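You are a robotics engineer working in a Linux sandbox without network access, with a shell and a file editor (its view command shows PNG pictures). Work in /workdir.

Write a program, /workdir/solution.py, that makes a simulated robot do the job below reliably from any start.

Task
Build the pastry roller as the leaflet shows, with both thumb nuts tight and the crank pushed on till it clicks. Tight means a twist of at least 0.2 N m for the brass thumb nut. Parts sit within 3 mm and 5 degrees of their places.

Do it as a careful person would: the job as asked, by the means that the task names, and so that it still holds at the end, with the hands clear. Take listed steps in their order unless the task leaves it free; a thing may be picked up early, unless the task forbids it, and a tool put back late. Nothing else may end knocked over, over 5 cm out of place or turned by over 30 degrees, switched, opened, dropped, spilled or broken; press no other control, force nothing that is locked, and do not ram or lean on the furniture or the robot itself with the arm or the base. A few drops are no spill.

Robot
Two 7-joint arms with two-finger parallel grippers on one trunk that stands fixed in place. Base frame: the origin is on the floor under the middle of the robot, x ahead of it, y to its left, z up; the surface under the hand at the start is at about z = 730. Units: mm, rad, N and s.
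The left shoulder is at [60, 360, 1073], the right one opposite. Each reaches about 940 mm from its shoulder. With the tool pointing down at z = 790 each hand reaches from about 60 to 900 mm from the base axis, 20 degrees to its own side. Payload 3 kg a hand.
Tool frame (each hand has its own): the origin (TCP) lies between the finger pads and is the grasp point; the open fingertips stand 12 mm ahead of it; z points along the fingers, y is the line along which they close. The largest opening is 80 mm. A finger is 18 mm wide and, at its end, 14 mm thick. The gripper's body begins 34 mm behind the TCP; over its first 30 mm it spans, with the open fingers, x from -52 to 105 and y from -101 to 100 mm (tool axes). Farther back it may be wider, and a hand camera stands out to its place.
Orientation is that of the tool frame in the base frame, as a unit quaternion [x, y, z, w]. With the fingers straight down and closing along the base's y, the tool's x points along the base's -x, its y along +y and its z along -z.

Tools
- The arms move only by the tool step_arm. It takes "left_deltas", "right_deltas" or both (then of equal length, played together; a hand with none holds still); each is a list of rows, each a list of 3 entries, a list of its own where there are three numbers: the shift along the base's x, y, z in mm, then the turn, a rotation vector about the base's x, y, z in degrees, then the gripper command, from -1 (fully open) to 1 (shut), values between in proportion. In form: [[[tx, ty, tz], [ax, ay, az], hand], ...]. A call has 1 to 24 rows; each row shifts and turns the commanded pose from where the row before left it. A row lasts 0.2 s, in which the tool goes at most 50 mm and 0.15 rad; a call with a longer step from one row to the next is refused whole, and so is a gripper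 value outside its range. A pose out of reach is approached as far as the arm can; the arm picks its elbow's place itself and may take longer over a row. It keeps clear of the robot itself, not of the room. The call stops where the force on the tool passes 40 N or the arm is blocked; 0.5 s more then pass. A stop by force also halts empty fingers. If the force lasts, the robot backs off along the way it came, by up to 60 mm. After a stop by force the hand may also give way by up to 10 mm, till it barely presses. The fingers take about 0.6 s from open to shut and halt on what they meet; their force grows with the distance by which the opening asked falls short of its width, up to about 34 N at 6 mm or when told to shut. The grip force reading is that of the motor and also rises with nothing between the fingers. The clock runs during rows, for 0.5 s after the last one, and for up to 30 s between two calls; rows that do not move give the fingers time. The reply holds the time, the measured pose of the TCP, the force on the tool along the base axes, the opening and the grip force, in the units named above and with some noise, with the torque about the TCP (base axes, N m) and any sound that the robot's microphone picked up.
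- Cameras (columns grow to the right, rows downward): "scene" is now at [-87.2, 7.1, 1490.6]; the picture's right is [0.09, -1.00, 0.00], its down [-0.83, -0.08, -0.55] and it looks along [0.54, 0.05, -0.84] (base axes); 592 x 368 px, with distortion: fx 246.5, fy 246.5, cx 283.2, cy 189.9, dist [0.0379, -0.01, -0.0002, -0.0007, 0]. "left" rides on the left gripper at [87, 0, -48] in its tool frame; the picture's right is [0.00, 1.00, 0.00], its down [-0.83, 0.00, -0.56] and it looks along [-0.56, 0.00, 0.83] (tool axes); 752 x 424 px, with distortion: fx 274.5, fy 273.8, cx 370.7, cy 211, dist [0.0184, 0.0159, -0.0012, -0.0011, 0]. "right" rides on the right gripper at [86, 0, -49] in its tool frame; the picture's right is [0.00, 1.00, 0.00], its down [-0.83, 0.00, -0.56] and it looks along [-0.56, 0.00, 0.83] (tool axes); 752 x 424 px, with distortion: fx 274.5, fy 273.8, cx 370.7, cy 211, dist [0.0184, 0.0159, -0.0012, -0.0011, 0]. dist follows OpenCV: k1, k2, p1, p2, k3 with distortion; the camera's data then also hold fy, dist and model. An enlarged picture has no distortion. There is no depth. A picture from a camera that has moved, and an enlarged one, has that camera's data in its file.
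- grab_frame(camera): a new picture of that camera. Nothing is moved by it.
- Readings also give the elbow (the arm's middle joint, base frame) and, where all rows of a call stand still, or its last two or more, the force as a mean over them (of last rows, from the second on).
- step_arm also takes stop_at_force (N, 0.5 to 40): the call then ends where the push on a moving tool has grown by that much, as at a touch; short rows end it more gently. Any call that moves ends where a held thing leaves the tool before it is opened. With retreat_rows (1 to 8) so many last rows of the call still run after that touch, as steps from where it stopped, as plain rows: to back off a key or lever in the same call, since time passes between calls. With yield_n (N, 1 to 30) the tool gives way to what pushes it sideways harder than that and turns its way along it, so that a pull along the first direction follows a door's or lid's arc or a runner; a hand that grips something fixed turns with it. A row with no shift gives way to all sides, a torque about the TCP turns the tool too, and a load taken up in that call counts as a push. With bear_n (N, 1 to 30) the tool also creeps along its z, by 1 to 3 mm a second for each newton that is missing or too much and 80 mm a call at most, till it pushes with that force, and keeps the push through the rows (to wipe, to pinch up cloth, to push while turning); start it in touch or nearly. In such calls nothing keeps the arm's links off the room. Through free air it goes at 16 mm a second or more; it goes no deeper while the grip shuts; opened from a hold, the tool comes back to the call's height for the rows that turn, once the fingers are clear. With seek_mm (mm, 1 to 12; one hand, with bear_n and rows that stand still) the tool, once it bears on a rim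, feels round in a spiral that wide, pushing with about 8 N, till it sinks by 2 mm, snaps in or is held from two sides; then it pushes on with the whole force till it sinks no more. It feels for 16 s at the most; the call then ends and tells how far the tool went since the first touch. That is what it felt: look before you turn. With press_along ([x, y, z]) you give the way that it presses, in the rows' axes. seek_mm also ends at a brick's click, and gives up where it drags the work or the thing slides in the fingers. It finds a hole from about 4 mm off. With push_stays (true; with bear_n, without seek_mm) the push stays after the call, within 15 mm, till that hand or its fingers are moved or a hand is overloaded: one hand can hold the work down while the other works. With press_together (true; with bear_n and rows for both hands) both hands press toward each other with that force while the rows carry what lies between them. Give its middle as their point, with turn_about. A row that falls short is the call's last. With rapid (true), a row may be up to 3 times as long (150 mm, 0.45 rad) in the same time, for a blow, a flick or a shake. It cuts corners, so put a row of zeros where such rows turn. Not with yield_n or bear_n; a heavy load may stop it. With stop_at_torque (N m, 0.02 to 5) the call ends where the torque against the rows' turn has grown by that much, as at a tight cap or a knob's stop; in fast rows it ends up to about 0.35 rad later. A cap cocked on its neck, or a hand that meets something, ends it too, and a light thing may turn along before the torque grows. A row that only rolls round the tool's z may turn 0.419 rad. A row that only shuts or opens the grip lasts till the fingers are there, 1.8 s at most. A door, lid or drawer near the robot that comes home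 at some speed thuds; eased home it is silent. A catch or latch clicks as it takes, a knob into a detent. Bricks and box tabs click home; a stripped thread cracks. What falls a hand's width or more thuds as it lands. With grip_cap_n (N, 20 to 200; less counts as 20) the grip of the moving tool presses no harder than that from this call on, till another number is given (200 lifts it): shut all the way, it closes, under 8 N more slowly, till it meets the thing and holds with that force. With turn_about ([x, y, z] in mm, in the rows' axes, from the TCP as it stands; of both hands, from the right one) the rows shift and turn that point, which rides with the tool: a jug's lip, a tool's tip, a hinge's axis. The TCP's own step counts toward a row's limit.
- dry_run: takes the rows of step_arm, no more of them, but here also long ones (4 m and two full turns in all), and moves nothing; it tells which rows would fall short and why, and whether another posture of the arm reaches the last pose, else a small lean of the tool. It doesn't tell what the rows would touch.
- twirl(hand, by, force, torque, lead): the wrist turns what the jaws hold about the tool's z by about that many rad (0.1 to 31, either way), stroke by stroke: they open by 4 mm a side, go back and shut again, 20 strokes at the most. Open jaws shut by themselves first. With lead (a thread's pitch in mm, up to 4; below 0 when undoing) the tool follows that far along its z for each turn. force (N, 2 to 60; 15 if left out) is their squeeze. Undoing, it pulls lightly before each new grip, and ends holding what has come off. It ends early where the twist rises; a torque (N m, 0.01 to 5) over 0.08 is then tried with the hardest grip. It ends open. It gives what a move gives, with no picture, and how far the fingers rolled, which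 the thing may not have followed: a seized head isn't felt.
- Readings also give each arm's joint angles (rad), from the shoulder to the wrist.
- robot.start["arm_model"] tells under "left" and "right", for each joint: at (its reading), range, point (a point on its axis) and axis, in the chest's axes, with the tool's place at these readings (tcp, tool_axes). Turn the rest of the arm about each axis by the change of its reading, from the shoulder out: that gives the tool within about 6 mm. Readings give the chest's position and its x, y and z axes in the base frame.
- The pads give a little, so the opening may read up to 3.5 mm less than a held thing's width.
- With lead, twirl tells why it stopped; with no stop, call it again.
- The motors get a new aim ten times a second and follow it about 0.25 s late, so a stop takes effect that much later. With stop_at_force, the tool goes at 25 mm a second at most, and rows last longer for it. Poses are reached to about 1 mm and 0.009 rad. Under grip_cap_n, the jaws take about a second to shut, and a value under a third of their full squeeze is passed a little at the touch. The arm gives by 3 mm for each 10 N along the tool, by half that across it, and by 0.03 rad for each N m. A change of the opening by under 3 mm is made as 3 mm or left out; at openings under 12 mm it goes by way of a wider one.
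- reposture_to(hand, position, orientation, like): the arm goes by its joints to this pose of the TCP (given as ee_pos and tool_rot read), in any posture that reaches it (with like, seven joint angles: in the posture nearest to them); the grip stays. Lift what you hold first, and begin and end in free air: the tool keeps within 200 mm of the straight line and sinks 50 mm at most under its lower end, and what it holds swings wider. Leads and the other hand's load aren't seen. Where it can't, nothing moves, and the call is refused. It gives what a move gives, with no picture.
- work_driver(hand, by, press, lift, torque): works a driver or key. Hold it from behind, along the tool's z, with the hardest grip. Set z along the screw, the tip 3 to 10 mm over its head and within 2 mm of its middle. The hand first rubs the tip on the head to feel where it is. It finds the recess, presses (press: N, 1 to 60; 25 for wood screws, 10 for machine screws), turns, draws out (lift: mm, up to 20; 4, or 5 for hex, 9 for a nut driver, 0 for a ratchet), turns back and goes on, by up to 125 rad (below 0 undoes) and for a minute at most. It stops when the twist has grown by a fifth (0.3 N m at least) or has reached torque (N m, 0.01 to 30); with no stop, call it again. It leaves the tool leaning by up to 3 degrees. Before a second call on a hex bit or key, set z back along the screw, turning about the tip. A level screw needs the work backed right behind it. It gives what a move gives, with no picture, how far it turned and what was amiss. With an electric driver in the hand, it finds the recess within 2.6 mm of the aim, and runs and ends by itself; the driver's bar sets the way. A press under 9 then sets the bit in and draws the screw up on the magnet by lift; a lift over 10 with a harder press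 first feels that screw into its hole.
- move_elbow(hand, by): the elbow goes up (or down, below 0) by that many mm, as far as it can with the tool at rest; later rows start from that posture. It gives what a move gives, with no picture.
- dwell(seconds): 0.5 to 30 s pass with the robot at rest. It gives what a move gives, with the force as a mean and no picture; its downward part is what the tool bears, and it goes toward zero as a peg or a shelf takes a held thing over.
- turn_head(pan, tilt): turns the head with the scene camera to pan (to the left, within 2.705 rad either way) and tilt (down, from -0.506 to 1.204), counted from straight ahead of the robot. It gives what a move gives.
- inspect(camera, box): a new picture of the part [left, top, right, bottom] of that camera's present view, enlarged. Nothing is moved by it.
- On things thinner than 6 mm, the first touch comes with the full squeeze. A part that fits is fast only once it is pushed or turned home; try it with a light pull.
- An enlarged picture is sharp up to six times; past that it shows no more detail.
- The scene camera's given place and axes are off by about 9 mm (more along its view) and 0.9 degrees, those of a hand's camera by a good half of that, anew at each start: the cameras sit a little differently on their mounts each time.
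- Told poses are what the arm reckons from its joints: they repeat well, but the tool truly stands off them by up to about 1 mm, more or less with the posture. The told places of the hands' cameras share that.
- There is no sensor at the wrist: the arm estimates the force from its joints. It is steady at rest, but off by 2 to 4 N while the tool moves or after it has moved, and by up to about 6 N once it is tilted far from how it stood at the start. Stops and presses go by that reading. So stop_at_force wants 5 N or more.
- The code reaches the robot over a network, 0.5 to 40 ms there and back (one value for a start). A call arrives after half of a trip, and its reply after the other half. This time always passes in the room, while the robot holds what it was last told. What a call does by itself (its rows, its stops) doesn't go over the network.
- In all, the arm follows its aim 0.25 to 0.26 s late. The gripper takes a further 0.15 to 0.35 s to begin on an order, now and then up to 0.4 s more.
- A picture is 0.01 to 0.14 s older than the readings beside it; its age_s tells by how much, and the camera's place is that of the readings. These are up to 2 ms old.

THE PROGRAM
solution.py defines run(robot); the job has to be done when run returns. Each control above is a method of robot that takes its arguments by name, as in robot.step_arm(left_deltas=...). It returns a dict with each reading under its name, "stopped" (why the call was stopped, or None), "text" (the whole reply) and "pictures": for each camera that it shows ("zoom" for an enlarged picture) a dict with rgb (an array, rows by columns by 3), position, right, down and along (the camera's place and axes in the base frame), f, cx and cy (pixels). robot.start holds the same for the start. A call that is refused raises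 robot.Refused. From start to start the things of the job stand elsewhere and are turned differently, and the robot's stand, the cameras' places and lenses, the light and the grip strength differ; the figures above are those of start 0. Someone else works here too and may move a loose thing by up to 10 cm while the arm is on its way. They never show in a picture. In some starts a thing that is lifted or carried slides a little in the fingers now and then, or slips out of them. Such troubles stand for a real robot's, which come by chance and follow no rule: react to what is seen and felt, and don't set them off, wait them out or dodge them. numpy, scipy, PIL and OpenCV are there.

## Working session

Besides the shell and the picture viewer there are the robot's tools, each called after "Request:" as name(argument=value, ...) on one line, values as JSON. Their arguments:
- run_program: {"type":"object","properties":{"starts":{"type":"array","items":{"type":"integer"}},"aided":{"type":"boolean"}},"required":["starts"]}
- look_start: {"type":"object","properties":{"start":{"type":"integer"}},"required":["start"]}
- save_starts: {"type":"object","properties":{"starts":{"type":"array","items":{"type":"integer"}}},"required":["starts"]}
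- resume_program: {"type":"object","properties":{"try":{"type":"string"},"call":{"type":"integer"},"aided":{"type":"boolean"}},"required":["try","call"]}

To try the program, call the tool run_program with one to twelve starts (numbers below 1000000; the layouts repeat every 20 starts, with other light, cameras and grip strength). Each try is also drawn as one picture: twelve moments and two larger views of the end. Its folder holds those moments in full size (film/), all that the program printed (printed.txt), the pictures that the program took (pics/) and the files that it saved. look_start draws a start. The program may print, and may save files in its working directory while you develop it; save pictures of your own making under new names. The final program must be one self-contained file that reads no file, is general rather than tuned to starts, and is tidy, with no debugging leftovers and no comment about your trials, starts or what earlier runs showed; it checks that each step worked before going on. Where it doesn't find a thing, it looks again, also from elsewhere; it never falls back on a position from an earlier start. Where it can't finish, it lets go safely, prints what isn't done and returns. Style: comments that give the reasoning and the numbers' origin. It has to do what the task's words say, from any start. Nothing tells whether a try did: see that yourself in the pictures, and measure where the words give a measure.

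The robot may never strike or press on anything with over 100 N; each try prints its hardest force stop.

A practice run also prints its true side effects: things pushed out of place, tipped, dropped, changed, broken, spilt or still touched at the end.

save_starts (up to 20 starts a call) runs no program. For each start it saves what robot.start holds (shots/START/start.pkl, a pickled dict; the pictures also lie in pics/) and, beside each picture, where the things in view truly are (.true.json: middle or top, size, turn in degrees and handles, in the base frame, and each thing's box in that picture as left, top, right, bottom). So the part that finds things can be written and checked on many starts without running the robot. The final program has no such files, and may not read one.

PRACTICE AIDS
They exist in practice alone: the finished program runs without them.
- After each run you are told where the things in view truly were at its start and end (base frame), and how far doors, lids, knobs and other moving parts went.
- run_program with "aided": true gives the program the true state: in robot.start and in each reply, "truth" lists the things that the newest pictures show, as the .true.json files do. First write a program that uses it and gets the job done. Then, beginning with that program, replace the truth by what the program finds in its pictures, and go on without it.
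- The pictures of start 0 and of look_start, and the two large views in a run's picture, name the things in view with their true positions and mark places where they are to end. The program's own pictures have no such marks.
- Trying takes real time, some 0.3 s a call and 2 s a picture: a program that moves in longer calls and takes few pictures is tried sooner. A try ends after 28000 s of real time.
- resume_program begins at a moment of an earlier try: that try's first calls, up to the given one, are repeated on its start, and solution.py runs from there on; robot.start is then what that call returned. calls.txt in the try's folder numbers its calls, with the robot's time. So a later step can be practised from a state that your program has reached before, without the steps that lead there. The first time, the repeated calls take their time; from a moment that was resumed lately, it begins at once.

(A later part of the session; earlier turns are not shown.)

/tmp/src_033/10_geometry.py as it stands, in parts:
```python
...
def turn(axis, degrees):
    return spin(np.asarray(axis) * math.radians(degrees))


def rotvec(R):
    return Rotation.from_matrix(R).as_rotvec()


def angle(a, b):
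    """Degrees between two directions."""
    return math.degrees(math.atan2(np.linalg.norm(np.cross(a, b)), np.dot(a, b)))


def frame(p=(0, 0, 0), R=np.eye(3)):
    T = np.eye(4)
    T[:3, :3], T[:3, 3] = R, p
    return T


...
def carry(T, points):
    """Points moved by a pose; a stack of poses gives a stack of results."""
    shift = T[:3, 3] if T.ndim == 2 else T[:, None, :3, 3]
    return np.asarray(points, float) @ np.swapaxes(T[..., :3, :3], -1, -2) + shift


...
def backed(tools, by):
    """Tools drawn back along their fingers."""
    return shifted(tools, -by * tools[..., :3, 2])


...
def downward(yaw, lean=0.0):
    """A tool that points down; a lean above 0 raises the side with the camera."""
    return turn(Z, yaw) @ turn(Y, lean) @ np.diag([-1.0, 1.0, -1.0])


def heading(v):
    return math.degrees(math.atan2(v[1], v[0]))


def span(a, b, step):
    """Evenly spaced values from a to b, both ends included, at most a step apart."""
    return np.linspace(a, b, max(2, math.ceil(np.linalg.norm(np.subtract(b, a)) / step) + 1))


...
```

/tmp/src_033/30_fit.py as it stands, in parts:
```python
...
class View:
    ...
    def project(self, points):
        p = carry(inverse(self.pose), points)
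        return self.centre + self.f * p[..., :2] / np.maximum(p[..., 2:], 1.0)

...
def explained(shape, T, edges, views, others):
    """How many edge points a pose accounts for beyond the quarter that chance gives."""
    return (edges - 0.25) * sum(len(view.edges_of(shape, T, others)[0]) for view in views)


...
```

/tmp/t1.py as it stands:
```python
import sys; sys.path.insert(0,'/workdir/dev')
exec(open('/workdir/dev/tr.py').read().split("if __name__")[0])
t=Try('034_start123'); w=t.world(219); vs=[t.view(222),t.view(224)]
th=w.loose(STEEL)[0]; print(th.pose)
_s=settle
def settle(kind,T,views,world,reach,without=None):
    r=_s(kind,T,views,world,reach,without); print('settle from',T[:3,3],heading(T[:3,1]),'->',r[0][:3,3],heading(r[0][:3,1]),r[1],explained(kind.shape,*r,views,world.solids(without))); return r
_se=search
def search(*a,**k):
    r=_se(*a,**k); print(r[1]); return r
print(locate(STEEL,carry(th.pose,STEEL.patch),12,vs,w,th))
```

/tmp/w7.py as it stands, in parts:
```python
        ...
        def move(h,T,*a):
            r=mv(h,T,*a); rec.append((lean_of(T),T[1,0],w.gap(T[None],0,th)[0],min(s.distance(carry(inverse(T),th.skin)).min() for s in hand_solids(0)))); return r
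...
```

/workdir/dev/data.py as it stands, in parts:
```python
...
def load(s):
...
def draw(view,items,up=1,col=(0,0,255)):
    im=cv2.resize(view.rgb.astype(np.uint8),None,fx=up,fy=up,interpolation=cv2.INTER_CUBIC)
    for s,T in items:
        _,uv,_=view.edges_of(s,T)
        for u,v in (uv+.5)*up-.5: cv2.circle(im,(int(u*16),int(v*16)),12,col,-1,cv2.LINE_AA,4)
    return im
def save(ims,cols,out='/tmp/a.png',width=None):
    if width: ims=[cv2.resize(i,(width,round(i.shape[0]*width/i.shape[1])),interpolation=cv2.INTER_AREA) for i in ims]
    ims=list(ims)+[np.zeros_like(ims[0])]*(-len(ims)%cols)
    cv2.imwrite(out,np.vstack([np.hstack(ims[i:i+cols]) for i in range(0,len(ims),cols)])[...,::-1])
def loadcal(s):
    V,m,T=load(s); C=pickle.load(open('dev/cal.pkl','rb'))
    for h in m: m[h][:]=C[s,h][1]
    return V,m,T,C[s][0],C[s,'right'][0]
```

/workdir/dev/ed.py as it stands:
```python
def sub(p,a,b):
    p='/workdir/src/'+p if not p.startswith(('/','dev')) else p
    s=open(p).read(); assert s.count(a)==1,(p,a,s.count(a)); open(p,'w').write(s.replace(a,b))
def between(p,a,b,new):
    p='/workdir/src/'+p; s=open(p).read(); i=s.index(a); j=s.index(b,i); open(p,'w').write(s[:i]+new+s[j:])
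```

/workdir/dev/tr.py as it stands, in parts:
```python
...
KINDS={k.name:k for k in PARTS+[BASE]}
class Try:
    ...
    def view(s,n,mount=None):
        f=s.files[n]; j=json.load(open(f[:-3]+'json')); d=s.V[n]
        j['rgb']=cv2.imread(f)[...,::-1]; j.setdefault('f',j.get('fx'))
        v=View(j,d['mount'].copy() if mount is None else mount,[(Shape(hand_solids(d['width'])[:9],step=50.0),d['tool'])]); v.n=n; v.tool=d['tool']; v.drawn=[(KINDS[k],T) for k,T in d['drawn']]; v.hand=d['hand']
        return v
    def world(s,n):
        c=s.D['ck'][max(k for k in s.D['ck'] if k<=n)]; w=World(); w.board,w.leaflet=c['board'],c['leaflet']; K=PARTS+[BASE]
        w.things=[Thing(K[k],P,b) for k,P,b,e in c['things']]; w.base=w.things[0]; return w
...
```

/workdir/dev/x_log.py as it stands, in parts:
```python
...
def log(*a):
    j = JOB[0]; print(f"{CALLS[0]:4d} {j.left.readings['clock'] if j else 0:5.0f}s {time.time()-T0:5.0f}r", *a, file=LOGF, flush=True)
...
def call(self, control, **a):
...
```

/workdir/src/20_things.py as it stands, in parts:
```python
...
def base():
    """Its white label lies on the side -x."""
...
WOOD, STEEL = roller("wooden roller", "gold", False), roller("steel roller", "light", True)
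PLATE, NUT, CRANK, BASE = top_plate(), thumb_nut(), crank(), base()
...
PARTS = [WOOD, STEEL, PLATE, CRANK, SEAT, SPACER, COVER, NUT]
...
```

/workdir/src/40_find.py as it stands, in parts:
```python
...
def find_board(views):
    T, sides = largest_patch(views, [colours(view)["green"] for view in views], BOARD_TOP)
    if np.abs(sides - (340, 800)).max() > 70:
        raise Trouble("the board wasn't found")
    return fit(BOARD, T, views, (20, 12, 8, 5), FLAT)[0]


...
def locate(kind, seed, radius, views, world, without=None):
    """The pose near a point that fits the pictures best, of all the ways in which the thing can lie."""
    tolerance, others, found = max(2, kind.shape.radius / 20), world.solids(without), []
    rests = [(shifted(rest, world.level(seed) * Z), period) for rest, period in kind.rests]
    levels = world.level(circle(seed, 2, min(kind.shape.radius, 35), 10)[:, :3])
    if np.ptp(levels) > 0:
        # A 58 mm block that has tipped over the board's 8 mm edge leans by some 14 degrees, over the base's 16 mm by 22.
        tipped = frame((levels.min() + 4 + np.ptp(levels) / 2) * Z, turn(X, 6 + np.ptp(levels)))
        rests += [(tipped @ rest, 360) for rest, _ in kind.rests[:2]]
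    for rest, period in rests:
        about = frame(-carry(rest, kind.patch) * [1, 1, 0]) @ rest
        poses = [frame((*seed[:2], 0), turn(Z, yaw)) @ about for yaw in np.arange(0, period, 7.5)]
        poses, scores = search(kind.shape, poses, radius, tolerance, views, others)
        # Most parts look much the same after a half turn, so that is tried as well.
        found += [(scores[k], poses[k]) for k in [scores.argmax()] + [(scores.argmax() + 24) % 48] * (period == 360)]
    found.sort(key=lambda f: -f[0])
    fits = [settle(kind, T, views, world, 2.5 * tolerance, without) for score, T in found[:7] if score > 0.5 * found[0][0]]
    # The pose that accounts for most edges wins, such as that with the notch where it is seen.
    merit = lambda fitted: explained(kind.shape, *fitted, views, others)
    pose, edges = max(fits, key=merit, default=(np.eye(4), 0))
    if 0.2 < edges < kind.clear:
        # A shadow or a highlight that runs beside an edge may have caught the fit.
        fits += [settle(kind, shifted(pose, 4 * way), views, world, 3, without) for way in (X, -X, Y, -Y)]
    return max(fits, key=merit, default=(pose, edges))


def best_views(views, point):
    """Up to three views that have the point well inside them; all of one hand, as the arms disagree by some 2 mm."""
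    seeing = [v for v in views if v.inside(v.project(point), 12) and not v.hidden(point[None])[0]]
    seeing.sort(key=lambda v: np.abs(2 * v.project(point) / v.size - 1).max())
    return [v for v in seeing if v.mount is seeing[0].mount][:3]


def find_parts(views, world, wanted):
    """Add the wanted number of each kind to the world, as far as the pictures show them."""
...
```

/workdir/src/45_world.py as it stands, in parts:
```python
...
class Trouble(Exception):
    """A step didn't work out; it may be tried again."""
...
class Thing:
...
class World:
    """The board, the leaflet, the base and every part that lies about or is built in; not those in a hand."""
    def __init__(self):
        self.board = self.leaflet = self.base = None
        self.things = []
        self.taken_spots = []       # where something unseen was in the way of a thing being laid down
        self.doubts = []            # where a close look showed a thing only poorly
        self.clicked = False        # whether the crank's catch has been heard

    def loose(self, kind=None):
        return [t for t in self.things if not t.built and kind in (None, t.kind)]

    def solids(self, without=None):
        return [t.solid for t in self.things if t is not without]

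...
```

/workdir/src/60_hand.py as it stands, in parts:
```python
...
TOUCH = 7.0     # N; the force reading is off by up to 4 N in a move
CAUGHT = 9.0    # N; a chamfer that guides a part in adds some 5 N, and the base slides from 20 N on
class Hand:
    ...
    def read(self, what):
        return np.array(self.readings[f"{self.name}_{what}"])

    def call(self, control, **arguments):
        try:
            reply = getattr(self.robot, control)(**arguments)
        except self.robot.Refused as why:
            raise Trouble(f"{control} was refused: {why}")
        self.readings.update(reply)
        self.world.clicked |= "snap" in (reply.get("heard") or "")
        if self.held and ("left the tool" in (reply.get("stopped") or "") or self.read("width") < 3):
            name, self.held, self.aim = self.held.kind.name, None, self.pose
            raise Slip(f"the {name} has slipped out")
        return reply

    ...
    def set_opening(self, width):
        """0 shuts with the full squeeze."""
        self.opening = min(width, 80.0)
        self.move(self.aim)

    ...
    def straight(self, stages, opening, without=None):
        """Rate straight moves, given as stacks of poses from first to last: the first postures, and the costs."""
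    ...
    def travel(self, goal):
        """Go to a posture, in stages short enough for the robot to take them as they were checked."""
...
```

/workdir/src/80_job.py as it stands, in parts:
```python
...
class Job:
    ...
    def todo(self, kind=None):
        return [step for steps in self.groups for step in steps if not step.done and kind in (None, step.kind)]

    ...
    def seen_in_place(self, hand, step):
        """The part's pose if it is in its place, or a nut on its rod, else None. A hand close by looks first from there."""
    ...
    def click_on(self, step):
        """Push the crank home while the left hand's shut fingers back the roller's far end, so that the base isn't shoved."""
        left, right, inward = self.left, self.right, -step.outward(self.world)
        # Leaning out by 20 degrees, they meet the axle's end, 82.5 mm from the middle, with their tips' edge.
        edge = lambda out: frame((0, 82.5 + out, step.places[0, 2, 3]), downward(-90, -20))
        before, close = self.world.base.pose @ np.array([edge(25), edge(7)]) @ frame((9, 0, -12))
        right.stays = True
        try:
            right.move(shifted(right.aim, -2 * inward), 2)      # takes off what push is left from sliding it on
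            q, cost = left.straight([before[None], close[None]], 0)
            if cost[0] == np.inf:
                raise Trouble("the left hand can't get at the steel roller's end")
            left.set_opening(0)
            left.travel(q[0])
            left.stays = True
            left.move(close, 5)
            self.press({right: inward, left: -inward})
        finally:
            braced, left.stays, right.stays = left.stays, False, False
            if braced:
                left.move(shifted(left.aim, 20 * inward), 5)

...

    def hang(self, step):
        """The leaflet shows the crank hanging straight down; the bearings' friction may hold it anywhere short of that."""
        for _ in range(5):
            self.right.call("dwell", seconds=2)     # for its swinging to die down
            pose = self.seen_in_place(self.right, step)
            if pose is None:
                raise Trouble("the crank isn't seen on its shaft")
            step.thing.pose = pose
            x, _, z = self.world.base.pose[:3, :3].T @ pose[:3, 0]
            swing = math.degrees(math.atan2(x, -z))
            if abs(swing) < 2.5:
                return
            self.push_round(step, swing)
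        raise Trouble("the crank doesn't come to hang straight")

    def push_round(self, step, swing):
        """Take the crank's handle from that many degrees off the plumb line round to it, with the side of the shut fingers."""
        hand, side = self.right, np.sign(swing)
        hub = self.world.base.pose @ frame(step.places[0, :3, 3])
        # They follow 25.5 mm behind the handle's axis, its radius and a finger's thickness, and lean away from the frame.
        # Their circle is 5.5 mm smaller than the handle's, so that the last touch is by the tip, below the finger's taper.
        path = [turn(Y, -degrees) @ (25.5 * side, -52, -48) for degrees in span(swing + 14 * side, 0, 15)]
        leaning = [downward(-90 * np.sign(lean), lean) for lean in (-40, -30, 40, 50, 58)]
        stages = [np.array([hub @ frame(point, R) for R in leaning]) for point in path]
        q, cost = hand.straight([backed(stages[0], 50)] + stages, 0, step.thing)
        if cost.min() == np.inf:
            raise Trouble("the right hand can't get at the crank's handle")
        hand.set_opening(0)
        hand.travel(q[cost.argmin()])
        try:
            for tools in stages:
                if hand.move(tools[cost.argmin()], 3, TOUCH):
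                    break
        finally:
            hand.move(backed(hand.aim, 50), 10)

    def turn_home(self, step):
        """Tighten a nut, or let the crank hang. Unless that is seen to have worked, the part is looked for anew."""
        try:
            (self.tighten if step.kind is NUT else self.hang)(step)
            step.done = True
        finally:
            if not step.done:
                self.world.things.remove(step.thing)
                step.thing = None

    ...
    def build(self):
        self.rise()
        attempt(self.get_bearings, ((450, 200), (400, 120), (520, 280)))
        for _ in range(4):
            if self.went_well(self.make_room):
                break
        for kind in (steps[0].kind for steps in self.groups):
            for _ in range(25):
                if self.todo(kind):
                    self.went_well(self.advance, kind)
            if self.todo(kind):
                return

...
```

```bash
cd /workdir; export OMP_NUM_THREADS=1; cp -r src /tmp/src_034; cat > /tmp/e.py <<'E'
exec(open('/workdir/dev/ed.py').read())
sub('40_find.py','''        # Most parts look much the same after a half turn, so that is tried as well.
        found +=''','''        found +=''')
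sub('40_find.py','''    return max(fits, key=merit, default=(pose, edges))
''','''    best = max(fits, key=merit, default=(pose, edges))
    if best[1] < 0.2:
        return best
    # Only a notch or the shaft tells a part from the same one turned half round, so the two are compared on the very same spot.
    turned = frame(best[0][:3, 3], turn(Z, 180) @ best[0][:3, :3])
    return max(best, settle(kind, turned, views, world, 2, without), key=merit)
''')
between('80_job.py','    def hang(self, step):','    def turn_home(self, step):','''    def hang(self, step):
        """The leaflet shows the crank hanging straight down; the bearings' friction may hold it anywhere short of that."""
        behind, side = 23.0, 0      # the handle's radius, and 12 mm for the finger's rounded tip
        for _ in range(5):
            self.right.call("dwell", seconds=2)     # for its swinging to die down
            pose = self.seen_in_place(self.right, step)
            if pose is None:
                raise Trouble("the crank isn't seen on its shaft")
            step.thing.pose = pose
            x, _, z = self.world.base.pose[:3, :3].T @ pose[:3, 0]
            swing = math.degrees(math.atan2(x, -z))
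            if abs(swing) < 3:
                return
            # What the last push left wanting is made up for; a degree is about a mm at the handle.
            behind -= side * np.clip(swing, -4, 4)
            side = np.sign(swing)
            self.push_round(step, swing, behind)
        raise Trouble("the crank doesn't come to hang straight")

    def push_round(self, step, swing, behind):
        """Take the handle from that many degrees off the plumb line round to it, with the shut fingers that many mm behind its axis."""
        hand, side = self.right, np.sign(swing)
        hub = self.world.base.pose @ frame(step.places[0, :3, 3])
        # Their circle is 5.5 mm smaller than the handle's, so that the last touch is by the tip, below the finger's taper.
        path = [turn(Y, -degrees) @ (behind * side, -52, -48) for degrees in span(swing + (40 - behind) * side, 0, 15)]
        leaning = [downward(-90 * np.sign(lean), lean) for lean in (-40, -30, 40, 50, 58)]       # away from the frame
        stages = [np.array([hub @ frame(point, R) for R in leaning]) for point in path]
        q, cost = hand.straight([backed(stages[0], 50)] + stages, 0, step.thing)
        if cost.min() == np.inf:
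            raise Trouble("the right hand can't get at the crank's handle")
        hand.set_opening(0)
        hand.travel(q[cost.argmin()])
        try:
            for tools in stages:
                if hand.move(tools[cost.argmin()], 3, TOUCH):
                    break
        finally:
            hand.move(backed(hand.aim, 50), 10)

''')
sub('80_job.py','''            left.move(close, 5)
''','''            if left.move(close, 5, CAUGHT):
                raise Trouble("the left hand met something short of the steel roller's end")
''')
E
cat dev/ed.py; python /tmp/e.py; python /tmp/t1.py | tail -8
```

```text
def sub(p,a,b):
    p='/workdir/src/'+p if not p.startswith(('/','dev')) else p
    s=open(p).read(); assert s.count(a)==1,(p,a,s.count(a)); open(p,'w').write(s.replace(a,b))
def between(p,a,b,new):
    p='/workdir/src/'+p; s=open(p).read(); i=s.index(a); j=s.index(b,i); open(p,'w').write(s[:i]+new+s[j:])
 -0.11 -0.12 -0.11 -0.07 -0.04 -0.05 -0.02  0.02  0.06  0.05  0.08  0.12  0.17  0.2   0.33]
settle from [464.6  312.92 758.  ] 90.0 -> [466.46 313.46 758.14] 90.0847694708218 0.29073885339566663 36.95014002986964
settle from [470.6  312.92 758.  ] -90.00000000000001 -> [470.83 312.84 758.44] -90.25010534766976 0.5185282840805356 241.138399104321
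settle from [470.83 312.84 758.44] 89.74989465233024 -> [470.84 312.85 758.33] 89.7418183005749 0.5710824331405612 291.5428492916295
(array([[  1.  ,   0.  ,   0.  , 470.84],
       [ -0.  ,   1.  ,   0.  , 312.85],
       [ -0.  ,  -0.  ,   1.  , 758.33],
       [  0.  ,   0.  ,   0.  ,   1.  ]]), np.float64(0.5710824331405612))
```

```bash
cd /workdir; grep -h -E "^ *[0-9]+ +[0-9]+s +[0-9]+r +\* " runs/034_*/log.txt | sed -E 's/^ *[0-9]+ +[0-9]+s +[0-9]+r +//' | sed -E 's/\[.*//; s/[0-9]+(\.[0-9]+)?/N/g' | sort | uniq -c | sort -rn | head -20; sed -n 150,200p runs/034_start123/log.txt | cut -c1-200
```

```text
     28 * step_arm right stopped in row N (right hand): the force on the tool changed by as much as was asked; the commanded pose now   
     23 * step_arm left stopped in row N (left hand): the force on the tool passed its limit at N N (the readings are from after the   
     16 * step_arm right stopped in row N (right hand): it sank and bears again, or is held from two sides; the commanded pose is now t  
     14 * step_arm left stopped in row N (left hand): the force on the tool changed by as much as was asked; the commanded pose now l  
     10 * twirl right the twist at the wrist rose to the torque asked for  
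      7 * step_arm right  snap 
      7 * before snap 
      6 * twirl left the twist at the wrist rose to the torque asked for  
      6 * step_arm left stopped in row N (left hand): it sank and bears again, or is held from two sides; the commanded pose is now th  
      1 * step_arm right stopped in row N (right hand): the force on the tool changed by as much as was asked; the commanded pose now l  
      1 * SLIP reposture_to right bronze seat block from 
      1 * SLIP reposture_to right black cover block from 
 477  1054s  2056r   base [-0.9  2.6  0.1] [-0.1  0.  -0.1] edges 0.70
 477  1054s  2061r survey crank [ 414 -241  749]
 477  1054s  2061r plan crank [ 414.2 -241.3  749.1] right w 7 lean 30 cost 10.6 -> crank
 481  1064s  2070r   locate crank [ 413.7 -241.7  749.4] tilt 0 edges 0.59 [479, 481]
 481  1064s  2070r plan crank [ 413.7 -241.7  749.4] right w 7 lean 30 cost 10.5 -> crank
 490  1080s  2086r   taken w 6.3 look edges 0.63 
 496  1088s  2096r   load [ 2.4  0.1 -0.4] [0.2 0.2 0.9] edges 0.44 fits 3 w 6.3
 497  1088s  2097r   base [ 0.9 -2.6 -0.3] [0.3 0.1 0.1] edges 0.61
 499  1093s  2103r   slide_in True miss [3.5 0.4 0.2] F [-0.9 -0.3  1.5]
 505  1101s  2116r    press left [476.7 165.1 832.2] [ 1.4 20.1 -1.2] [-1.4  0.3  2.2] 6.3
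 506  1102s  2119r    press right [479.7 -56.3 849.8] [ 1.4 20.4 -1.1] [-1.  -0.4  2.2] 6.3
 507  1102s  2122r    press left [476.7 164.9 832.3] [ 1.4 22.8 -1.2] [-0.9 -0.3  2.2] 6.3
 508  1103s  2124r    press right [479.8 -55.8 849.7] [ 1.4 22.6 -1.2] [-1.  -0.4  2.2] 6.3
 509  1104s  2126r    press right [480.4 -54.6 849.7] [ 1.4 22.4 -1.1] [-1.3 -0.7  2.3] 6.3
 510  1104s  2129r    press right [480.2 -53.8 850. ] [ 1.4 22.3 -1.1] [-1.6 -1.6  2. ] 6.3
 511  1105s  2133r    press right [480.3 -53.9 849.9] [ 1.4 22.1 -1.1] [-1.5 -2.6  2.6] 6.3
 512  1106s  2137r    press left [476.5 164.5 832.7] [ 1.5 23.  -1.2] [-1.5 -3.1  2.6] 6.3
 513  1107s  2143r    press left [476.4 164.3 832. ] [ 1.3 26.6 -0.8] [-2.  -4.   3.3] 6.3
 514  1108s  2148r    press right [480.2 -54.  850. ] [ 1.2 26.4 -0.9] [-0.7 -5.2  2.8] 6.3
 515  1108s  2152r    press right [480.3 -54.1 850. ] [ 1.  25.3 -0.8] [-2.1 -8.6  4.1] 6.3
 516  1109s  2156r    press left [476.8 164.  832.3] [ 1.1 26.5 -0.8] [-2.3 -8.9  4. ] 6.3
 517  1110s  2160r    press left [477.2 163.9 832.5] [ 1.  28.9 -1. ] [-2.4 -9.2  4.4] 6.3
 518  1110s  2165r    press left [477.  163.8 831.8] [ 1.3 30.2 -0.8] [-2.4 -9.3  4.5] 6.3
 519  1111s  2169r    press right [480.3 -54.2 850.1] [ 1.3 30.1 -0.8] [ -1.7 -10.6   4.4] 6.3
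 520  1112s  2173r    press left [477.3 163.7 832.1] [ 1.3 32.2 -0.6] [ -1.7 -10.9   4.6] 6.3
 521  1113s  2177r    press right [480.4 -54.3 850.1] [ 1.3 32.1 -0.7] [ -3.9 -12.6   5.2] 6.3
 522  1113s  2182r    press left [476.9 163.6 832.4] [ 1.3 33.7 -0.8] [ -3.7 -12.7   4.9] 6.3
 523  1114s  2187r    press right [480.4 -54.3 850.1] [ 1.3 33.6 -0.9] [ -3.3 -14.6   5.4] 6.3
 524  1115s  2191r    press left [477.3 163.5 832.5] [ 1.  35.7 -0.5] [ -3.6 -15.1   5.6] 6.3
 525  1116s  2196r    press right [480.4 -54.2 850.2] [ 0.9 36.  -0.6] [ -5.3 -18.8   6.4] 6.3
 526  1116s  2200r    press left [477.4 163.3 831.8] [ 1.2 38.8 -0.2] [ -4.8 -18.8   6.2] 6.3
 527  1117s  2204r    press left [477.5 163.3 832.2] [ 1.1 38.4 -0.2] [ -4.8 -18.5   6.2] 6.3
 528  1118s  2209r    press left [477.9 163.6 832.3] [0.3 4.2 0.2] [-1.9 -1.2  2.6] 6.5
 528  1118s  2209r    * step_arm left stopped in row 1 (left hand): the force on the tool passed its limit at 43 N (the readings are from after the   [477.9 163.6 832.3] [0.3 4.2 0.2] 
 528  1118s  2209r !! TROUBLE in press stopped in row 1 (left hand): the force on the tool passed its limit at 43 N (the readings are from after the stop); the commanded pose is now the measured one
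 537  1133s  2235r plan crank [ 520.3 -221.3  749. ] right w 7 lean 30 cost 12.5 -> crank
 537  1133s  2235r   aside to [ 520.3 -221.3  748.9] up [0.2 0.  1. ]
 543  1144s  2252r   laid [ 520.6 -220.7  749. ]
 543  1144s  2252r == ckpt crank
 543  1144s  2252r plan crank [ 520.6 -220.7  749. ] right w 7 lean 30 cost 12.5 -> crank
 549  1151s  2260r   locate crank [ 522.3 -222.5  749. ] tilt 0 edges 0.53 [546, 549]
 549  1151s  2260r plan crank [ 522.3 -222.5  749. ] right w 7 lean 30 cost 12.5 -> crank
 558  1166s  2275r   taken w 6.6 look edges 0.65 
 564  1173s  2289r   load [ 0.2  0.2 -1.5] [ 0.9 -0.   0.8] edges 0.45 fits 3 w 6.6
 565  1173s  2291r   base [ 0.6 -7.9  0.5] [-0.1  0.  -0.4] edges 0.64
 567  1179s  2298r   slide_in True miss [3.2 0.9 0.2] F [-1.  -1.5 -0.3]
 573  1187s  2311r    press left [477.9 158.9 832.5] [ 0.7 21.7 -0.2] [-1.2 -0.1  0.2] 6.6
 574  1188s  2314r    press right [482.2 -64.8 850.7] [ 0.7 22.6 -0.1] [-1.1 -0.3  0.3] 6.6
 575  1189s  2317r    press right [482.1 -64.  850.5] [ 0.7 22.4 -0.2] [-1.3 -0.5  0.5] 6.6
 576  1190s  2320r    press right [482.  -62.6 851.4] [ 0.8 22.2 -0.2] [-1.5 -0.5  0.5] 6.6
 577  1190s  2323r    press right [482.1 -62.3 851.2] [ 0.8 22.1 -0.1] [-1.7 -0.5  0.4] 6.6
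```

```bash
cd /workdir; cat dev/x_drop.py; cat dev/mk.sh dev/build.py dev/lg.sh; cat dev/t_parts.py
```

```text
# ---- development only: let things fall on their way, to practise the recovery
DROPPED = set(); RNG = [None]
CHANCE = {WOOD: 1, STEEL: 1, PLATE: 1, CRANK: 1, SEAT: .3, SPACER: .3, COVER: .3, NUT: .4}
_seat0 = Job.seat; _travel0 = Hand.travel; ARMED = [None]
def seat0(self, hand, step):
    if RNG[0] is None: RNG[0] = np.random.default_rng(int(abs(hand.camera[:3, 3].sum()) * 1e4) + DEV.get('seed', 0))
    key = (step.kind, sum(t.built for t in self.world.things))
    if key not in DROPPED:
        DROPPED.add(key)
        if RNG[0].random() < CHANCE[step.kind]: ARMED[0] = hand
    try: _seat0(self, hand, step)
    finally: ARMED[0] = None
Job.seat = seat0
def travel0(self, goal):
    if ARMED[0] is not self or not self.held: return _travel0(self, goal)
    ARMED[0] = None; self.other.park()
    way = [self.read('joint angles')] + self.way_to(goal)
    fine = [(i, q) for i, (a, b) in enumerate(zip(way, way[1:])) for q in span(a, b, 0.02)[1:]]
    P = self.arm.forward(np.array([q for _, q in fine]))[0][:, :3, 3]
    s = np.r_[0, np.cumsum(np.linalg.norm(np.diff(P, axis=0), axis=1))]; k = int(np.searchsorted(s, RNG[0].uniform(0.25, 1) * s[-1])); k = min(k, len(fine) - 1)
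    for q in way[1:fine[k][0] + 1] + [fine[k][1]]:
        for stage in span(self.read('joint angles'), q, 2.0)[1:]: self.reposture(stage)
    d = (P[min(k + 8, len(P) - 1)] - P[k]) * [1, 1, 0]; d = d * min(1, 45 / (np.linalg.norm(d) + 1e-6))
    name = self.held.kind.name; log('   DROP', name, f1(self.pose[:3, 3]), 'base', f1(self.world.base.place), 'moving', f1(d))
    self.held = None; w = float(self.read('width')); self.opening = min(w + 8, 80); self.move(self.aim) if not d.any() else self.move(shifted(self.aim, d), 12)
    self.call('dwell', seconds=2)
    raise Slip(f'the {name} was dropped')
Hand.travel = travel0
_survey0 = Job.survey
def survey0(self):
    seen = {}
    _p = Hand.picture
    def pic(h, *a):
        v = _p(h, *a)
        for x in h.readings.get('truth') or []: seen[(x['name'], tuple(np.round(np.array(x['centre']) / 6)))] = x
        return v
    Hand.picture = pic
    try: _survey0(self)
    finally: Hand.picture = _p
    kind = next(s.kind for g in self.groups for s in g if not s.done); key = kind.name.split()[0].replace('top', 'plate')
    log('   TRUE', [(x['name'][:12], f1(x['centre']).tolist(), x.get('tilt'), x.get('yaw')) for x in seen.values() if key in x['name']])
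Job.survey = survey0
#!/bin/bash
# mk.sh [run call [until]] : development build, optionally from a checkpoint
cd /workdir; python dev/build.py 99 dev/x_log.py
if [ -n "$1" ]; then d=$(ls -d /workdir/runs/$1* | head -1); echo "DEV['ckpt']=('$d/dev.pkl',$2)" >> solution.py; fi
if [ -n "$3" ]; then echo "DEV['until']='$3'" >> solution.py; fi
import glob,sys
def core(upto='99'):
    return ''.join(open(f).read()+'\n' for f in sorted(glob.glob('/workdir/src/*.py')) if f.split('/')[-1][:2]<=upto)
if __name__=='__main__':
    upto=sys.argv[1] if len(sys.argv)>1 else '99'
    s=core(upto)+''.join(open(f).read() for f in sys.argv[2:])
    open('/workdir/solution.py','w').write(s.rstrip()+'\n'); compile(s,'solution.py','exec'); print(len(s.splitlines()),'lines')
#!/bin/bash
# short log: lg.sh run [from] [to]
awk -v a=${2:-0} -v b=${3:-99999} '$1+0>=a && $1+0<=b' /workdir/runs/$1*/log.txt | sed -E 's/ +[0-9]+s +[0-9]+r / /; s/the force on the tool changed by as much as was asked; the commanded pose now/FEEL/; s/ block//g; s/bronze seat/bronze/; s/white spacer/white/; s/black cover/black/; s/ +/ /g; s/\[ /[/g; s/ \]/]/g' | cut -c1-${W:-170}
exec(open('dev/data.py').read())
NAMES={SEAT:'bronze seat block',SPACER:'white spacer block',COVER:'black cover block',WOOD:'wooden roller',STEEL:'steel drive roller',PLATE:'red top plate',NUT:'brass thumb nut',CRANK:'roller crank'}
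MID={STEEL:(0,-10.5,0),PLATE:(0,0,12),CRANK:(26.7,-33,0)}
import os; VERB=os.environ.get('V')
C=pickle.load(open('dev/cal.pkl','rb'))
for s in map(int,sys.argv[1:]) if len(sys.argv)>1 else range(20):
    V,m,T,B,A=loadcal(s); t0=time.time(); LOG=[]
    w=World(); w.board=find_board(V['over']); w.leaflet=C[s][1]; w.base=Thing(BASE,A); w.things=[w.base]
    find_parts(V['survey'],w,{k:k.count for k in PARTS})
    out=[]; good=[]; bad=[]
    def err(K,P):
        c=carry(P,MID.get(K,(0,0,0))); t=min(T[NAMES[K]],key=lambda t:np.linalg.norm(c-t['centre'])); return c-t['centre'],t
    for th in w.things[1:]:
        e,t=err(th.kind,th.pose); tilt=angle(th.pose[:3,2],Z)
        if np.abs(e).max()>2.5 or (th.kind not in(WOOD,STEEL,CRANK) and abs(tilt-t['tilt'])>3): out.append(f"{th.kind.name[:6]} {e.round()} tilt {tilt:.0f}/{t['tilt']}")
    for K,P,e,ti,seed in LOG:
        (good if np.abs(err(K,P)[0]).max()<8 else bad).append((round(float(e),2),round(float(ti),2),K.name[:5]))
    print(s,len(w.things)-1,f'{time.time()-t0:.0f}s',out,flush=True)
    pickle.dump([(PARTS.index(t.kind),t.pose) for t in w.things[1:]],open(f'/tmp/newworld{s}.pkl','wb'))
```

```bash
cd /workdir; export OMP_NUM_THREADS=1; cat > /tmp/e.py <<'E'
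exec(open('/workdir/dev/ed.py').read())
sub('45_world.py','''        self.clicked = False        # whether the crank's catch has been heard
''','''        self.clicked = False        # whether the crank's catch has been heard
        self.knocks = 0             # how often the robot has stopped at its own force limit
''')
sub('60_hand.py','''        self.world.clicked |= "snap" in (reply.get("heard") or "")
        if self.held and ("left the tool" in (reply.get("stopped") or "") or self.read("width") < 3):''','''        heard, stopped = reply.get("heard") or "", reply.get("stopped") or ""
        self.world.clicked |= "snap" in heard
        self.world.knocks += "passed its limit" in stopped
        if self.held and ("left the tool" in stopped or self.read("width") < 3):''')
sub('80_job.py','''            for _ in range(25):
                if self.todo(kind):
''','''            for _ in range(25):
                if self.world.knocks > 4:
                    raise Trouble("the hands keep running into something that the pictures don't show")
                if self.todo(kind):
''')
E
python /tmp/e.py; ls -d runs/*/dev.pkl | wc -l; for d in runs/*/; do [ -f $d/dev.pkl ] && [ -d $d/pics ] && echo -n "$(basename $d):$(ls $d/pics | wc -l) "; done; df -h /workdir | tail -1
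```

```text
83
034_start119:356 034_start120:314 034_start121:468 034_start122:422 034_start123:516 034_start124:384 034_start125:310 034_start134:260 /dev/vda        252G  3.3G   78G   5% /
```

```bash
cd /workdir; export OMP_NUM_THREADS=1; cat > dev/t_loc.py <<'E'
# replay every close look of some tries: the pose found now, and its margin over the half-turned one
import sys,re,ast; sys.path.insert(0,'/workdir/dev')
exec(open('/workdir/dev/tr.py').read().split("if __name__")[0])
for name in sys.argv[1:]:
    t=Try(name)
    for line_ in open(t.dir+'/log.txt'):
        m=re.search(r'^ *(\d+).*  locate (.*?) \[(.*?)\] tilt (\d+) edges ([\d.]+) (\[.*\])',line_)
        if not m or not [k for k in t.D['ck'] if k<=int(m[1])]: continue
        K=KINDS[m[2]]; p=np.array(m[3].split(),float); w=t.world(int(m[1])); vs=[t.view(n) for n in ast.literal_eval(m[6])]
        if not w.loose(K): continue
        th=min(w.loose(K),key=lambda x:np.linalg.norm(x.place-p))
        if np.linalg.norm(th.place-p)>12: continue
        t0=time.time(); P,e=locate(K,carry(th.pose,K.patch),12,vs,w,th); dt=time.time()-t0
        Q,f=settle(K,frame(P[:3,3],turn(Z,180)@P[:3,:3]),vs,w,2,th)
        same=lambda A,B: min(angle(A[:3,:3]@a,(B@tw)[:3,:3]@a) if K.axis is not None else np.degrees(np.linalg.norm(rotvec(A[:3,:3]@(B@tw)[:3,:3].T))) for tw in K.twins for a in [K.axis if K.axis is not None else X])<20
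        old=[T for k,T in vs[0].drawn if k is K][0]; o=w.solids(th)
        print(name[-3:],m[1],K.name[:6],'e',round(e,2),'was',m[5],'moved',np.linalg.norm(P[:3,3]-old[:3,3]).round(1),'' if same(P,old) else 'CHANGED','' if same(P,th.pose) else 'UNLIKE SURVEY', '' if same(P,Q) else f'margin {explained(K.shape,P,e,vs,o):.0f} vs {explained(K.shape,Q,f,vs,o):.0f}',f'{dt:.1f}s',flush=True)
E
(python dev/t_loc.py 034_start119 034_start120 034_start121 034_start122 > /tmp/l1 2>&1 &  python dev/t_loc.py 034_start123 034_start124 034_start125 034_start134 > /tmp/l2 2>&1; wait); cat /tmp/l1 /tmp/l2 | grep -E "margin|CHANGED|UNLIKE|Error|Trace" | grep -v "^... [0-9]* crank " ; cat /tmp/l1 /tmp/l2 | wc -l; cat /tmp/l1 /tmp/l2 | grep -E "crank.*(CHANGED|UNLIKE)"
```

```text
119 109 bronze e 0.77 was 0.77 moved 0.0   margin 418 vs 356 1.8s
119 130 bronze e 0.75 was 0.75 moved 0.0   margin 405 vs 327 1.2s
119 263 steel  e 0.54 was 0.54 moved 0.0   margin 275 vs 221 0.9s
120 245 steel  e 0.58 was 0.58 moved 0.0   margin 311 vs 252 0.8s
121 218 steel  e 0.52 was 0.52 moved 0.0   margin 244 vs 189 0.7s
122 223 steel  e 0.59 was 0.59 moved 0.0   margin 317 vs 259 1.2s
123 224 steel  e 0.57 was 0.52 moved 0.1 CHANGED  margin 292 vs 240 0.8s
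124 281 steel  e 0.57 was 0.57 moved 0.0   margin 317 vs 254 0.7s
125 217 steel  e 0.54 was 0.54 moved 0.0   margin 264 vs 218 0.7s
134 244 steel  e 0.59 was 0.59 moved 0.0   margin 327 vs 271 0.7s
120
```

```bash
cd /workdir; export OMP_NUM_THREADS=1; (python dev/t_parts.py 0 1 2 3 4 5 6 7 8 9 > /tmp/p1 2>&1 & python dev/t_parts.py 10 11 12 13 14 15 16 17 18 19 > /tmp/p2 2>&1; wait); cat /tmp/p1 /tmp/p2; bash dev/mk.sh
```

```text
0 12 16s []
1 12 20s ['crank [-3.  0.  0.] tilt 0/90']
2 12 15s []
3 12 23s []
4 12 14s []
5 12 22s ['top pl [ 0. -1.  3.] tilt 2/0']
6 12 27s []
7 12 21s ['steel  [-1. 21.  0.] tilt 0/90']
8 12 19s []
9 12 26s []
10 12 20s []
11 12 23s []
12 12 20s ['steel  [-0. 21.  0.] tilt 0/90']
13 12 24s ['steel  [1. 3. 0.] tilt 0/90']
14 12 17s ['steel  [-1. 20.  1.] tilt 0/90']
15 12 15s []
16 12 17s []
17 12 19s ['steel  [-0. 23.  0.] tilt 0/90', 'white  [ 2. -3. -0.] tilt 0/0', 'black  [ 1. -3.  0.] tilt 0/0', 'thumb  [ 0. -3.  0.] tilt 0/0']
18 12 25s []
19 12 24s ['top pl [-0. -0.  2.] tilt 2/14']
2135 lines
```

```bash
cd /workdir; export OMP_NUM_THREADS=1; diff -r src /tmp/src_034 | head -80; cat dev/data.py
```

```text
diff -r src/40_find.py /tmp/src_034/40_find.py
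156a157
>         # Most parts look much the same after a half turn, so that is tried as well.
166,171c167
<     best = max(fits, key=merit, default=(pose, edges))
<     if best[1] < 0.2:
<         return best
<     # Only a notch or the shaft tells a part from the same one turned half round, so the two are compared on the very same spot.
<     turned = frame(best[0][:3, 3], turn(Z, 180) @ best[0][:3, :3])
<     return max(best, settle(kind, turned, views, world, 2, without), key=merit)
---
>     return max(fits, key=merit, default=(pose, edges))
diff -r src/45_world.py /tmp/src_034/45_world.py
40d39
<         self.knocks = 0             # how often the robot has stopped at its own force limit
diff -r src/60_hand.py /tmp/src_034/60_hand.py
49,52c49,50
<         heard, stopped = reply.get("heard") or "", reply.get("stopped") or ""
<         self.world.clicked |= "snap" in heard
<         self.world.knocks += "passed its limit" in stopped
<         if self.held and ("left the tool" in stopped or self.read("width") < 3):
---
>         self.world.clicked |= "snap" in (reply.get("heard") or "")
>         if self.held and ("left the tool" in (reply.get("stopped") or "") or self.read("width") < 3):
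diff -r src/80_job.py /tmp/src_034/80_job.py
285,286c285
<             if left.move(close, 5, CAUGHT):
<                 raise Trouble("the left hand met something short of the steel roller's end")
---
>             left.move(close, 5)
312d310
<         behind, side = 23.0, 0      # the handle's radius, and 12 mm for the finger's rounded tip
321c319
<             if abs(swing) < 3:
---
>             if abs(swing) < 2.5:
323,326c321
<             # What the last push left wanting is made up for; a degree is about a mm at the handle.
<             behind -= side * np.clip(swing, -4, 4)
<             side = np.sign(swing)
<             self.push_round(step, swing, behind)
---
>             self.push_round(step, swing)
329,330c324,325
<     def push_round(self, step, swing, behind):
<         """Take the handle from that many degrees off the plumb line round to it, with the shut fingers that many mm behind its axis."""
---
>     def push_round(self, step, swing):
>         """Take the crank's handle from that many degrees off the plumb line round to it, with the side of the shut fingers."""
332a328
>         # They follow 25.5 mm behind the handle's axis, its radius and a finger's thickness, and lean away from the frame.
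334,335c330,331
<         path = [turn(Y, -degrees) @ (behind * side, -52, -48) for degrees in span(swing + (40 - behind) * side, 0, 15)]
<         leaning = [downward(-90 * np.sign(lean), lean) for lean in (-40, -30, 40, 50, 58)]       # away from the frame
---
>         path = [turn(Y, -degrees) @ (25.5 * side, -52, -48) for degrees in span(swing + 14 * side, 0, 15)]
>         leaning = [downward(-90 * np.sign(lean), lean) for lean in (-40, -30, 40, 50, 58)]
418,419d413
<                 if self.world.knocks > 4:
<                     raise Trouble("the hands keep running into something that the pictures don't show")
import sys,pickle,glob,time
sys.path.insert(0,'/workdir/dev')
from build import core
exec(core('69'))
np.set_printoptions(precision=2,suppress=True,linewidth=200)
def path(s):
    return 'runs/014_start0/data.pkl' if s==0 else (f'runs/018_start{s}/data.pkl' if s==9 or s>12 else f'runs/015_start{s}/data.pkl')
def load(s):
    D=pickle.load(open(path(s),'rb'))
    mounts={'left':np.eye(4),'right':np.eye(4)}; V={}
    for p in D['pics']:
        pic={**p['pic'],'rgb':cv2.imdecode(p['pic']['rgb'],cv2.IMREAD_COLOR)}
        v=View(pic,mounts[p['hand']],[(Shape(hand_solids(p['width'])[:7],step=50.0),p['tool'])]); v.hand=p['hand']
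        V.setdefault(p['tag'],[]).append(v)
    T={}
    for t in D['truth']:
        if not any(np.linalg.norm(np.subtract(o['centre'],t['centre']))<12 for o in T.get(t['name'],[])): T.setdefault(t['name'],[]).append(t)
    return V,mounts,T
def draw(view,items,up=1,col=(0,0,255)):
    im=cv2.resize(view.rgb.astype(np.uint8),None,fx=up,fy=up,interpolation=cv2.INTER_CUBIC)
    for s,T in items:
        _,uv,_=view.edges_of(s,T)
        for u,v in (uv+.5)*up-.5: cv2.circle(im,(int(u*16),int(v*16)),12,col,-1,cv2.LINE_AA,4)
    return im
def save(ims,cols,out='/tmp/a.png',width=None):
    if width: ims=[cv2.resize(i,(width,round(i.shape[0]*width/i.shape[1])),interpolation=cv2.INTER_AREA) for i in ims]
    ims=list(ims)+[np.zeros_like(ims[0])]*(-len(ims)%cols)
    cv2.imwrite(out,np.vstack([np.hstack(ims[i:i+cols]) for i in range(0,len(ims),cols)])[...,::-1])
def loadcal(s):
    V,m,T=load(s); C=pickle.load(open('dev/cal.pkl','rb'))
    for h in m: m[h][:]=C[s,h][1]
    return V,m,T,C[s][0],C[s,'right'][0]
```

```bash
cd /workdir; export OMP_NUM_THREADS=1; cat > /tmp/t2.py <<'E'
exec(open('dev/data.py').read())
C=pickle.load(open('dev/cal.pkl','rb')); ims=[]
_s=settle
def settle(kind,T,views,world,reach,without=None):
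    r=_s(kind,T,views,world,reach,without); print('   settle',reach,T[:3,3],round(heading(T[:3,1])),'->',r[0][:3,3],round(heading(r[0][:3,1])),round(r[1],2),round(explained(kind.shape,*r,views,world.solids(without)))); return r
for s in map(int,sys.argv[1:]):
    V,m,T,B,A=loadcal(s); w=World(); w.board=find_board(V['over']); w.leaflet=C[s][1]; w.base=Thing(BASE,A); w.things=[w.base]
    print(s,T['steel drive roller'][0]['centre'])
    find_parts(V['survey'],w,{k:int(k is STEEL) for k in PARTS})
    th=w.loose(STEEL)[0]
    for v in best_views(V['survey'],th.place)[:2]:
        im=draw(v,[th.solid],2); c=(v.project(th.place)*2).astype(int); im=np.pad(im,((300,300),(300,300),(0,0)))[c[1]+150:c[1]+450,c[0]:c[0]+600]; ims.append(im)
save(ims,2)
E
python /tmp/t2.py 7 12 14 17
```

```text
7 [421.0, 201.0, 758.0]
   settle 12.95258782058628 [ 238.68 -453.38  757.41] 172 -> [ 236.12 -456.65  758.  ] 173 0.14 -86
   settle 12.95258782058628 [ 212.02 -466.71  750.  ] -83 -> [ 209.25 -468.02  750.  ] -86 0.13 -107
   settle 12.95258782058628 [ 212.02 -466.71  750.  ] 98 -> [ 209.36 -468.09  750.  ] 93 0.12 -106
   settle 12.95258782058628 [422.66 209.29 758.  ] 90 -> [421.48 211.24 758.12] 90 0.47 261
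   settle 12.95258782058628 [422.66 209.29 758.  ] -90 -> [421.24 211.17 758.04] -90 0.42 208
   settle 2 [421.48 211.24 758.12] -90 -> [420.4  211.21 758.23] -90 0.52 332
12 [421.0, 301.0, 758.0]
   settle 12.95258782058628 [ 504.4  -382.27  750.  ] -172 -> [ 498.37 -384.67  750.02] 180 0.08 -141
   settle 12.95258782058628 [ 504.4  -382.27  750.  ] 7 -> [ 499.02 -382.65  750.  ] 0 0.09 -135
   settle 12.95258782058628 [422.13 309.78 758.  ] 90 -> [421.59 311.03 758.16] 91 0.47 287
   settle 12.95258782058628 [422.13 309.78 758.  ] -90 -> [421.18 310.77 758.26] -90 0.4 197
   settle 2 [421.59 311.03 758.16] -89 -> [420.61 311.13 758.21] -90 0.47 292
14 [421.0, 201.0, 758.0]
   settle 12.95258782058628 [ 202.   -215.16  757.41] 45 -> [ 198.91 -215.94  758.  ] 41 0.15 -56
   settle 12.95258782058628 [ 222.   -201.83  757.41] -135 -> [ 224.93 -194.63  758.  ] -137 0.13 -100
   settle 12.95258782058628 [ 215.34 -195.16  750.  ] -143 -> [ 214.76 -191.07  758.04] -143 0.15 -76
   settle 12.95258782058628 [ 195.34 -208.5   750.  ] 37 -> [ 195.75 -210.16  758.  ] 40 0.18 -41
   settle 12.95258782058628 [ 421.81 -471.33  757.41] -172 -> [ 422.19 -466.87  755.41] 179 0.17 -59
   settle 12.95258782058628 [ 428.48 -471.33  750.  ] 15 -> [ 425.19 -469.64  756.94] 8 0.14 -75
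   settle 12.95258782058628 [ 428.48 -471.33  750.  ] -165 -> [ 423.73 -472.46  757.23] -172 0.21 -30
   settle 3 [ 427.73 -472.46  757.23] -172 -> [ 425.01 -473.02  757.3 ] -171 0.23 -13
   settle 3 [ 419.73 -472.46  757.23] -172 -> [ 422.44 -473.43  757.29] -171 0.19 -42
   settle 3 [ 423.73 -468.46  757.23] -172 -> [ 423.47 -469.78  756.87] -172 0.13 -88
   settle 3 [ 423.73 -476.46  757.23] -172 -> [ 424.7  -476.44  755.44] -172 0.17 -64
   settle 2 [ 425.01 -473.02  757.3 ] 9 -> [ 424.69 -473.12  757.31] 9 0.25 -1
   settle 12.95258782058628 [ 211.35 -159.19  757.41] 75 -> [ 212.86 -157.74  757.99] 73 0.1 -142
   settle 12.95258782058628 [ 224.68 -199.19  758.  ] -143 -> [ 226.02 -196.29  757.99] -142 0.11 -118
   settle 12.95258782058628 [ 224.68 -159.19  757.41] -105 -> [ 227.69 -161.4   758.08] -111 0.1 -145
   settle 12.95258782058628 [ 224.68 -199.19  758.  ] 37 -> [ 225.99 -196.35  758.  ] 38 0.1 -107
   settle 12.95258782058628 [419.63 208.68 758.  ] 90 -> [420.01 210.68 758.2 ] 89 0.51 311
   settle 12.95258782058628 [419.63 208.68 758.  ] -90 -> [420.51 210.56 758.38] -91 0.44 238
   settle 2 [420.01 210.68 758.2 ] -91 -> [419.58 210.64 758.82] -90 0.51 321
17 [421.0, 201.0, 758.0]
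   settle 12.95258782058628 [ 368.12 -505.05  757.41] -143 -> [ 361.95 -501.21  752.1 ] -146 0.14 -66
   settle 12.95258782058628 [ 368.12 -505.05  750.  ] -143 -> [ 362.44 -501.37  750.03] -150 0.11 -83
   settle 12.95258782058628 [ 368.12 -505.05  750.  ] 37 -> [ 362.42 -501.41  750.04] 30 0.1 -92
   settle 12.95258782058628 [ 361.45 -498.39  757.41] 37 -> [ 362.45 -501.44  750.02] 31 0.1 -94
   settle 12.95258782058628 [423.66 213.43 758.  ] 90 -> [421.72 213.27 758.06] 90 0.46 246
   settle 12.95258782058628 [423.66 213.43 758.  ] -90 -> [421.71 213.23 758.26] -91 0.41 193
   settle 2 [421.72 213.27 758.06] -90 -> [420.61 213.07 758.14] -90 0.52 317
```

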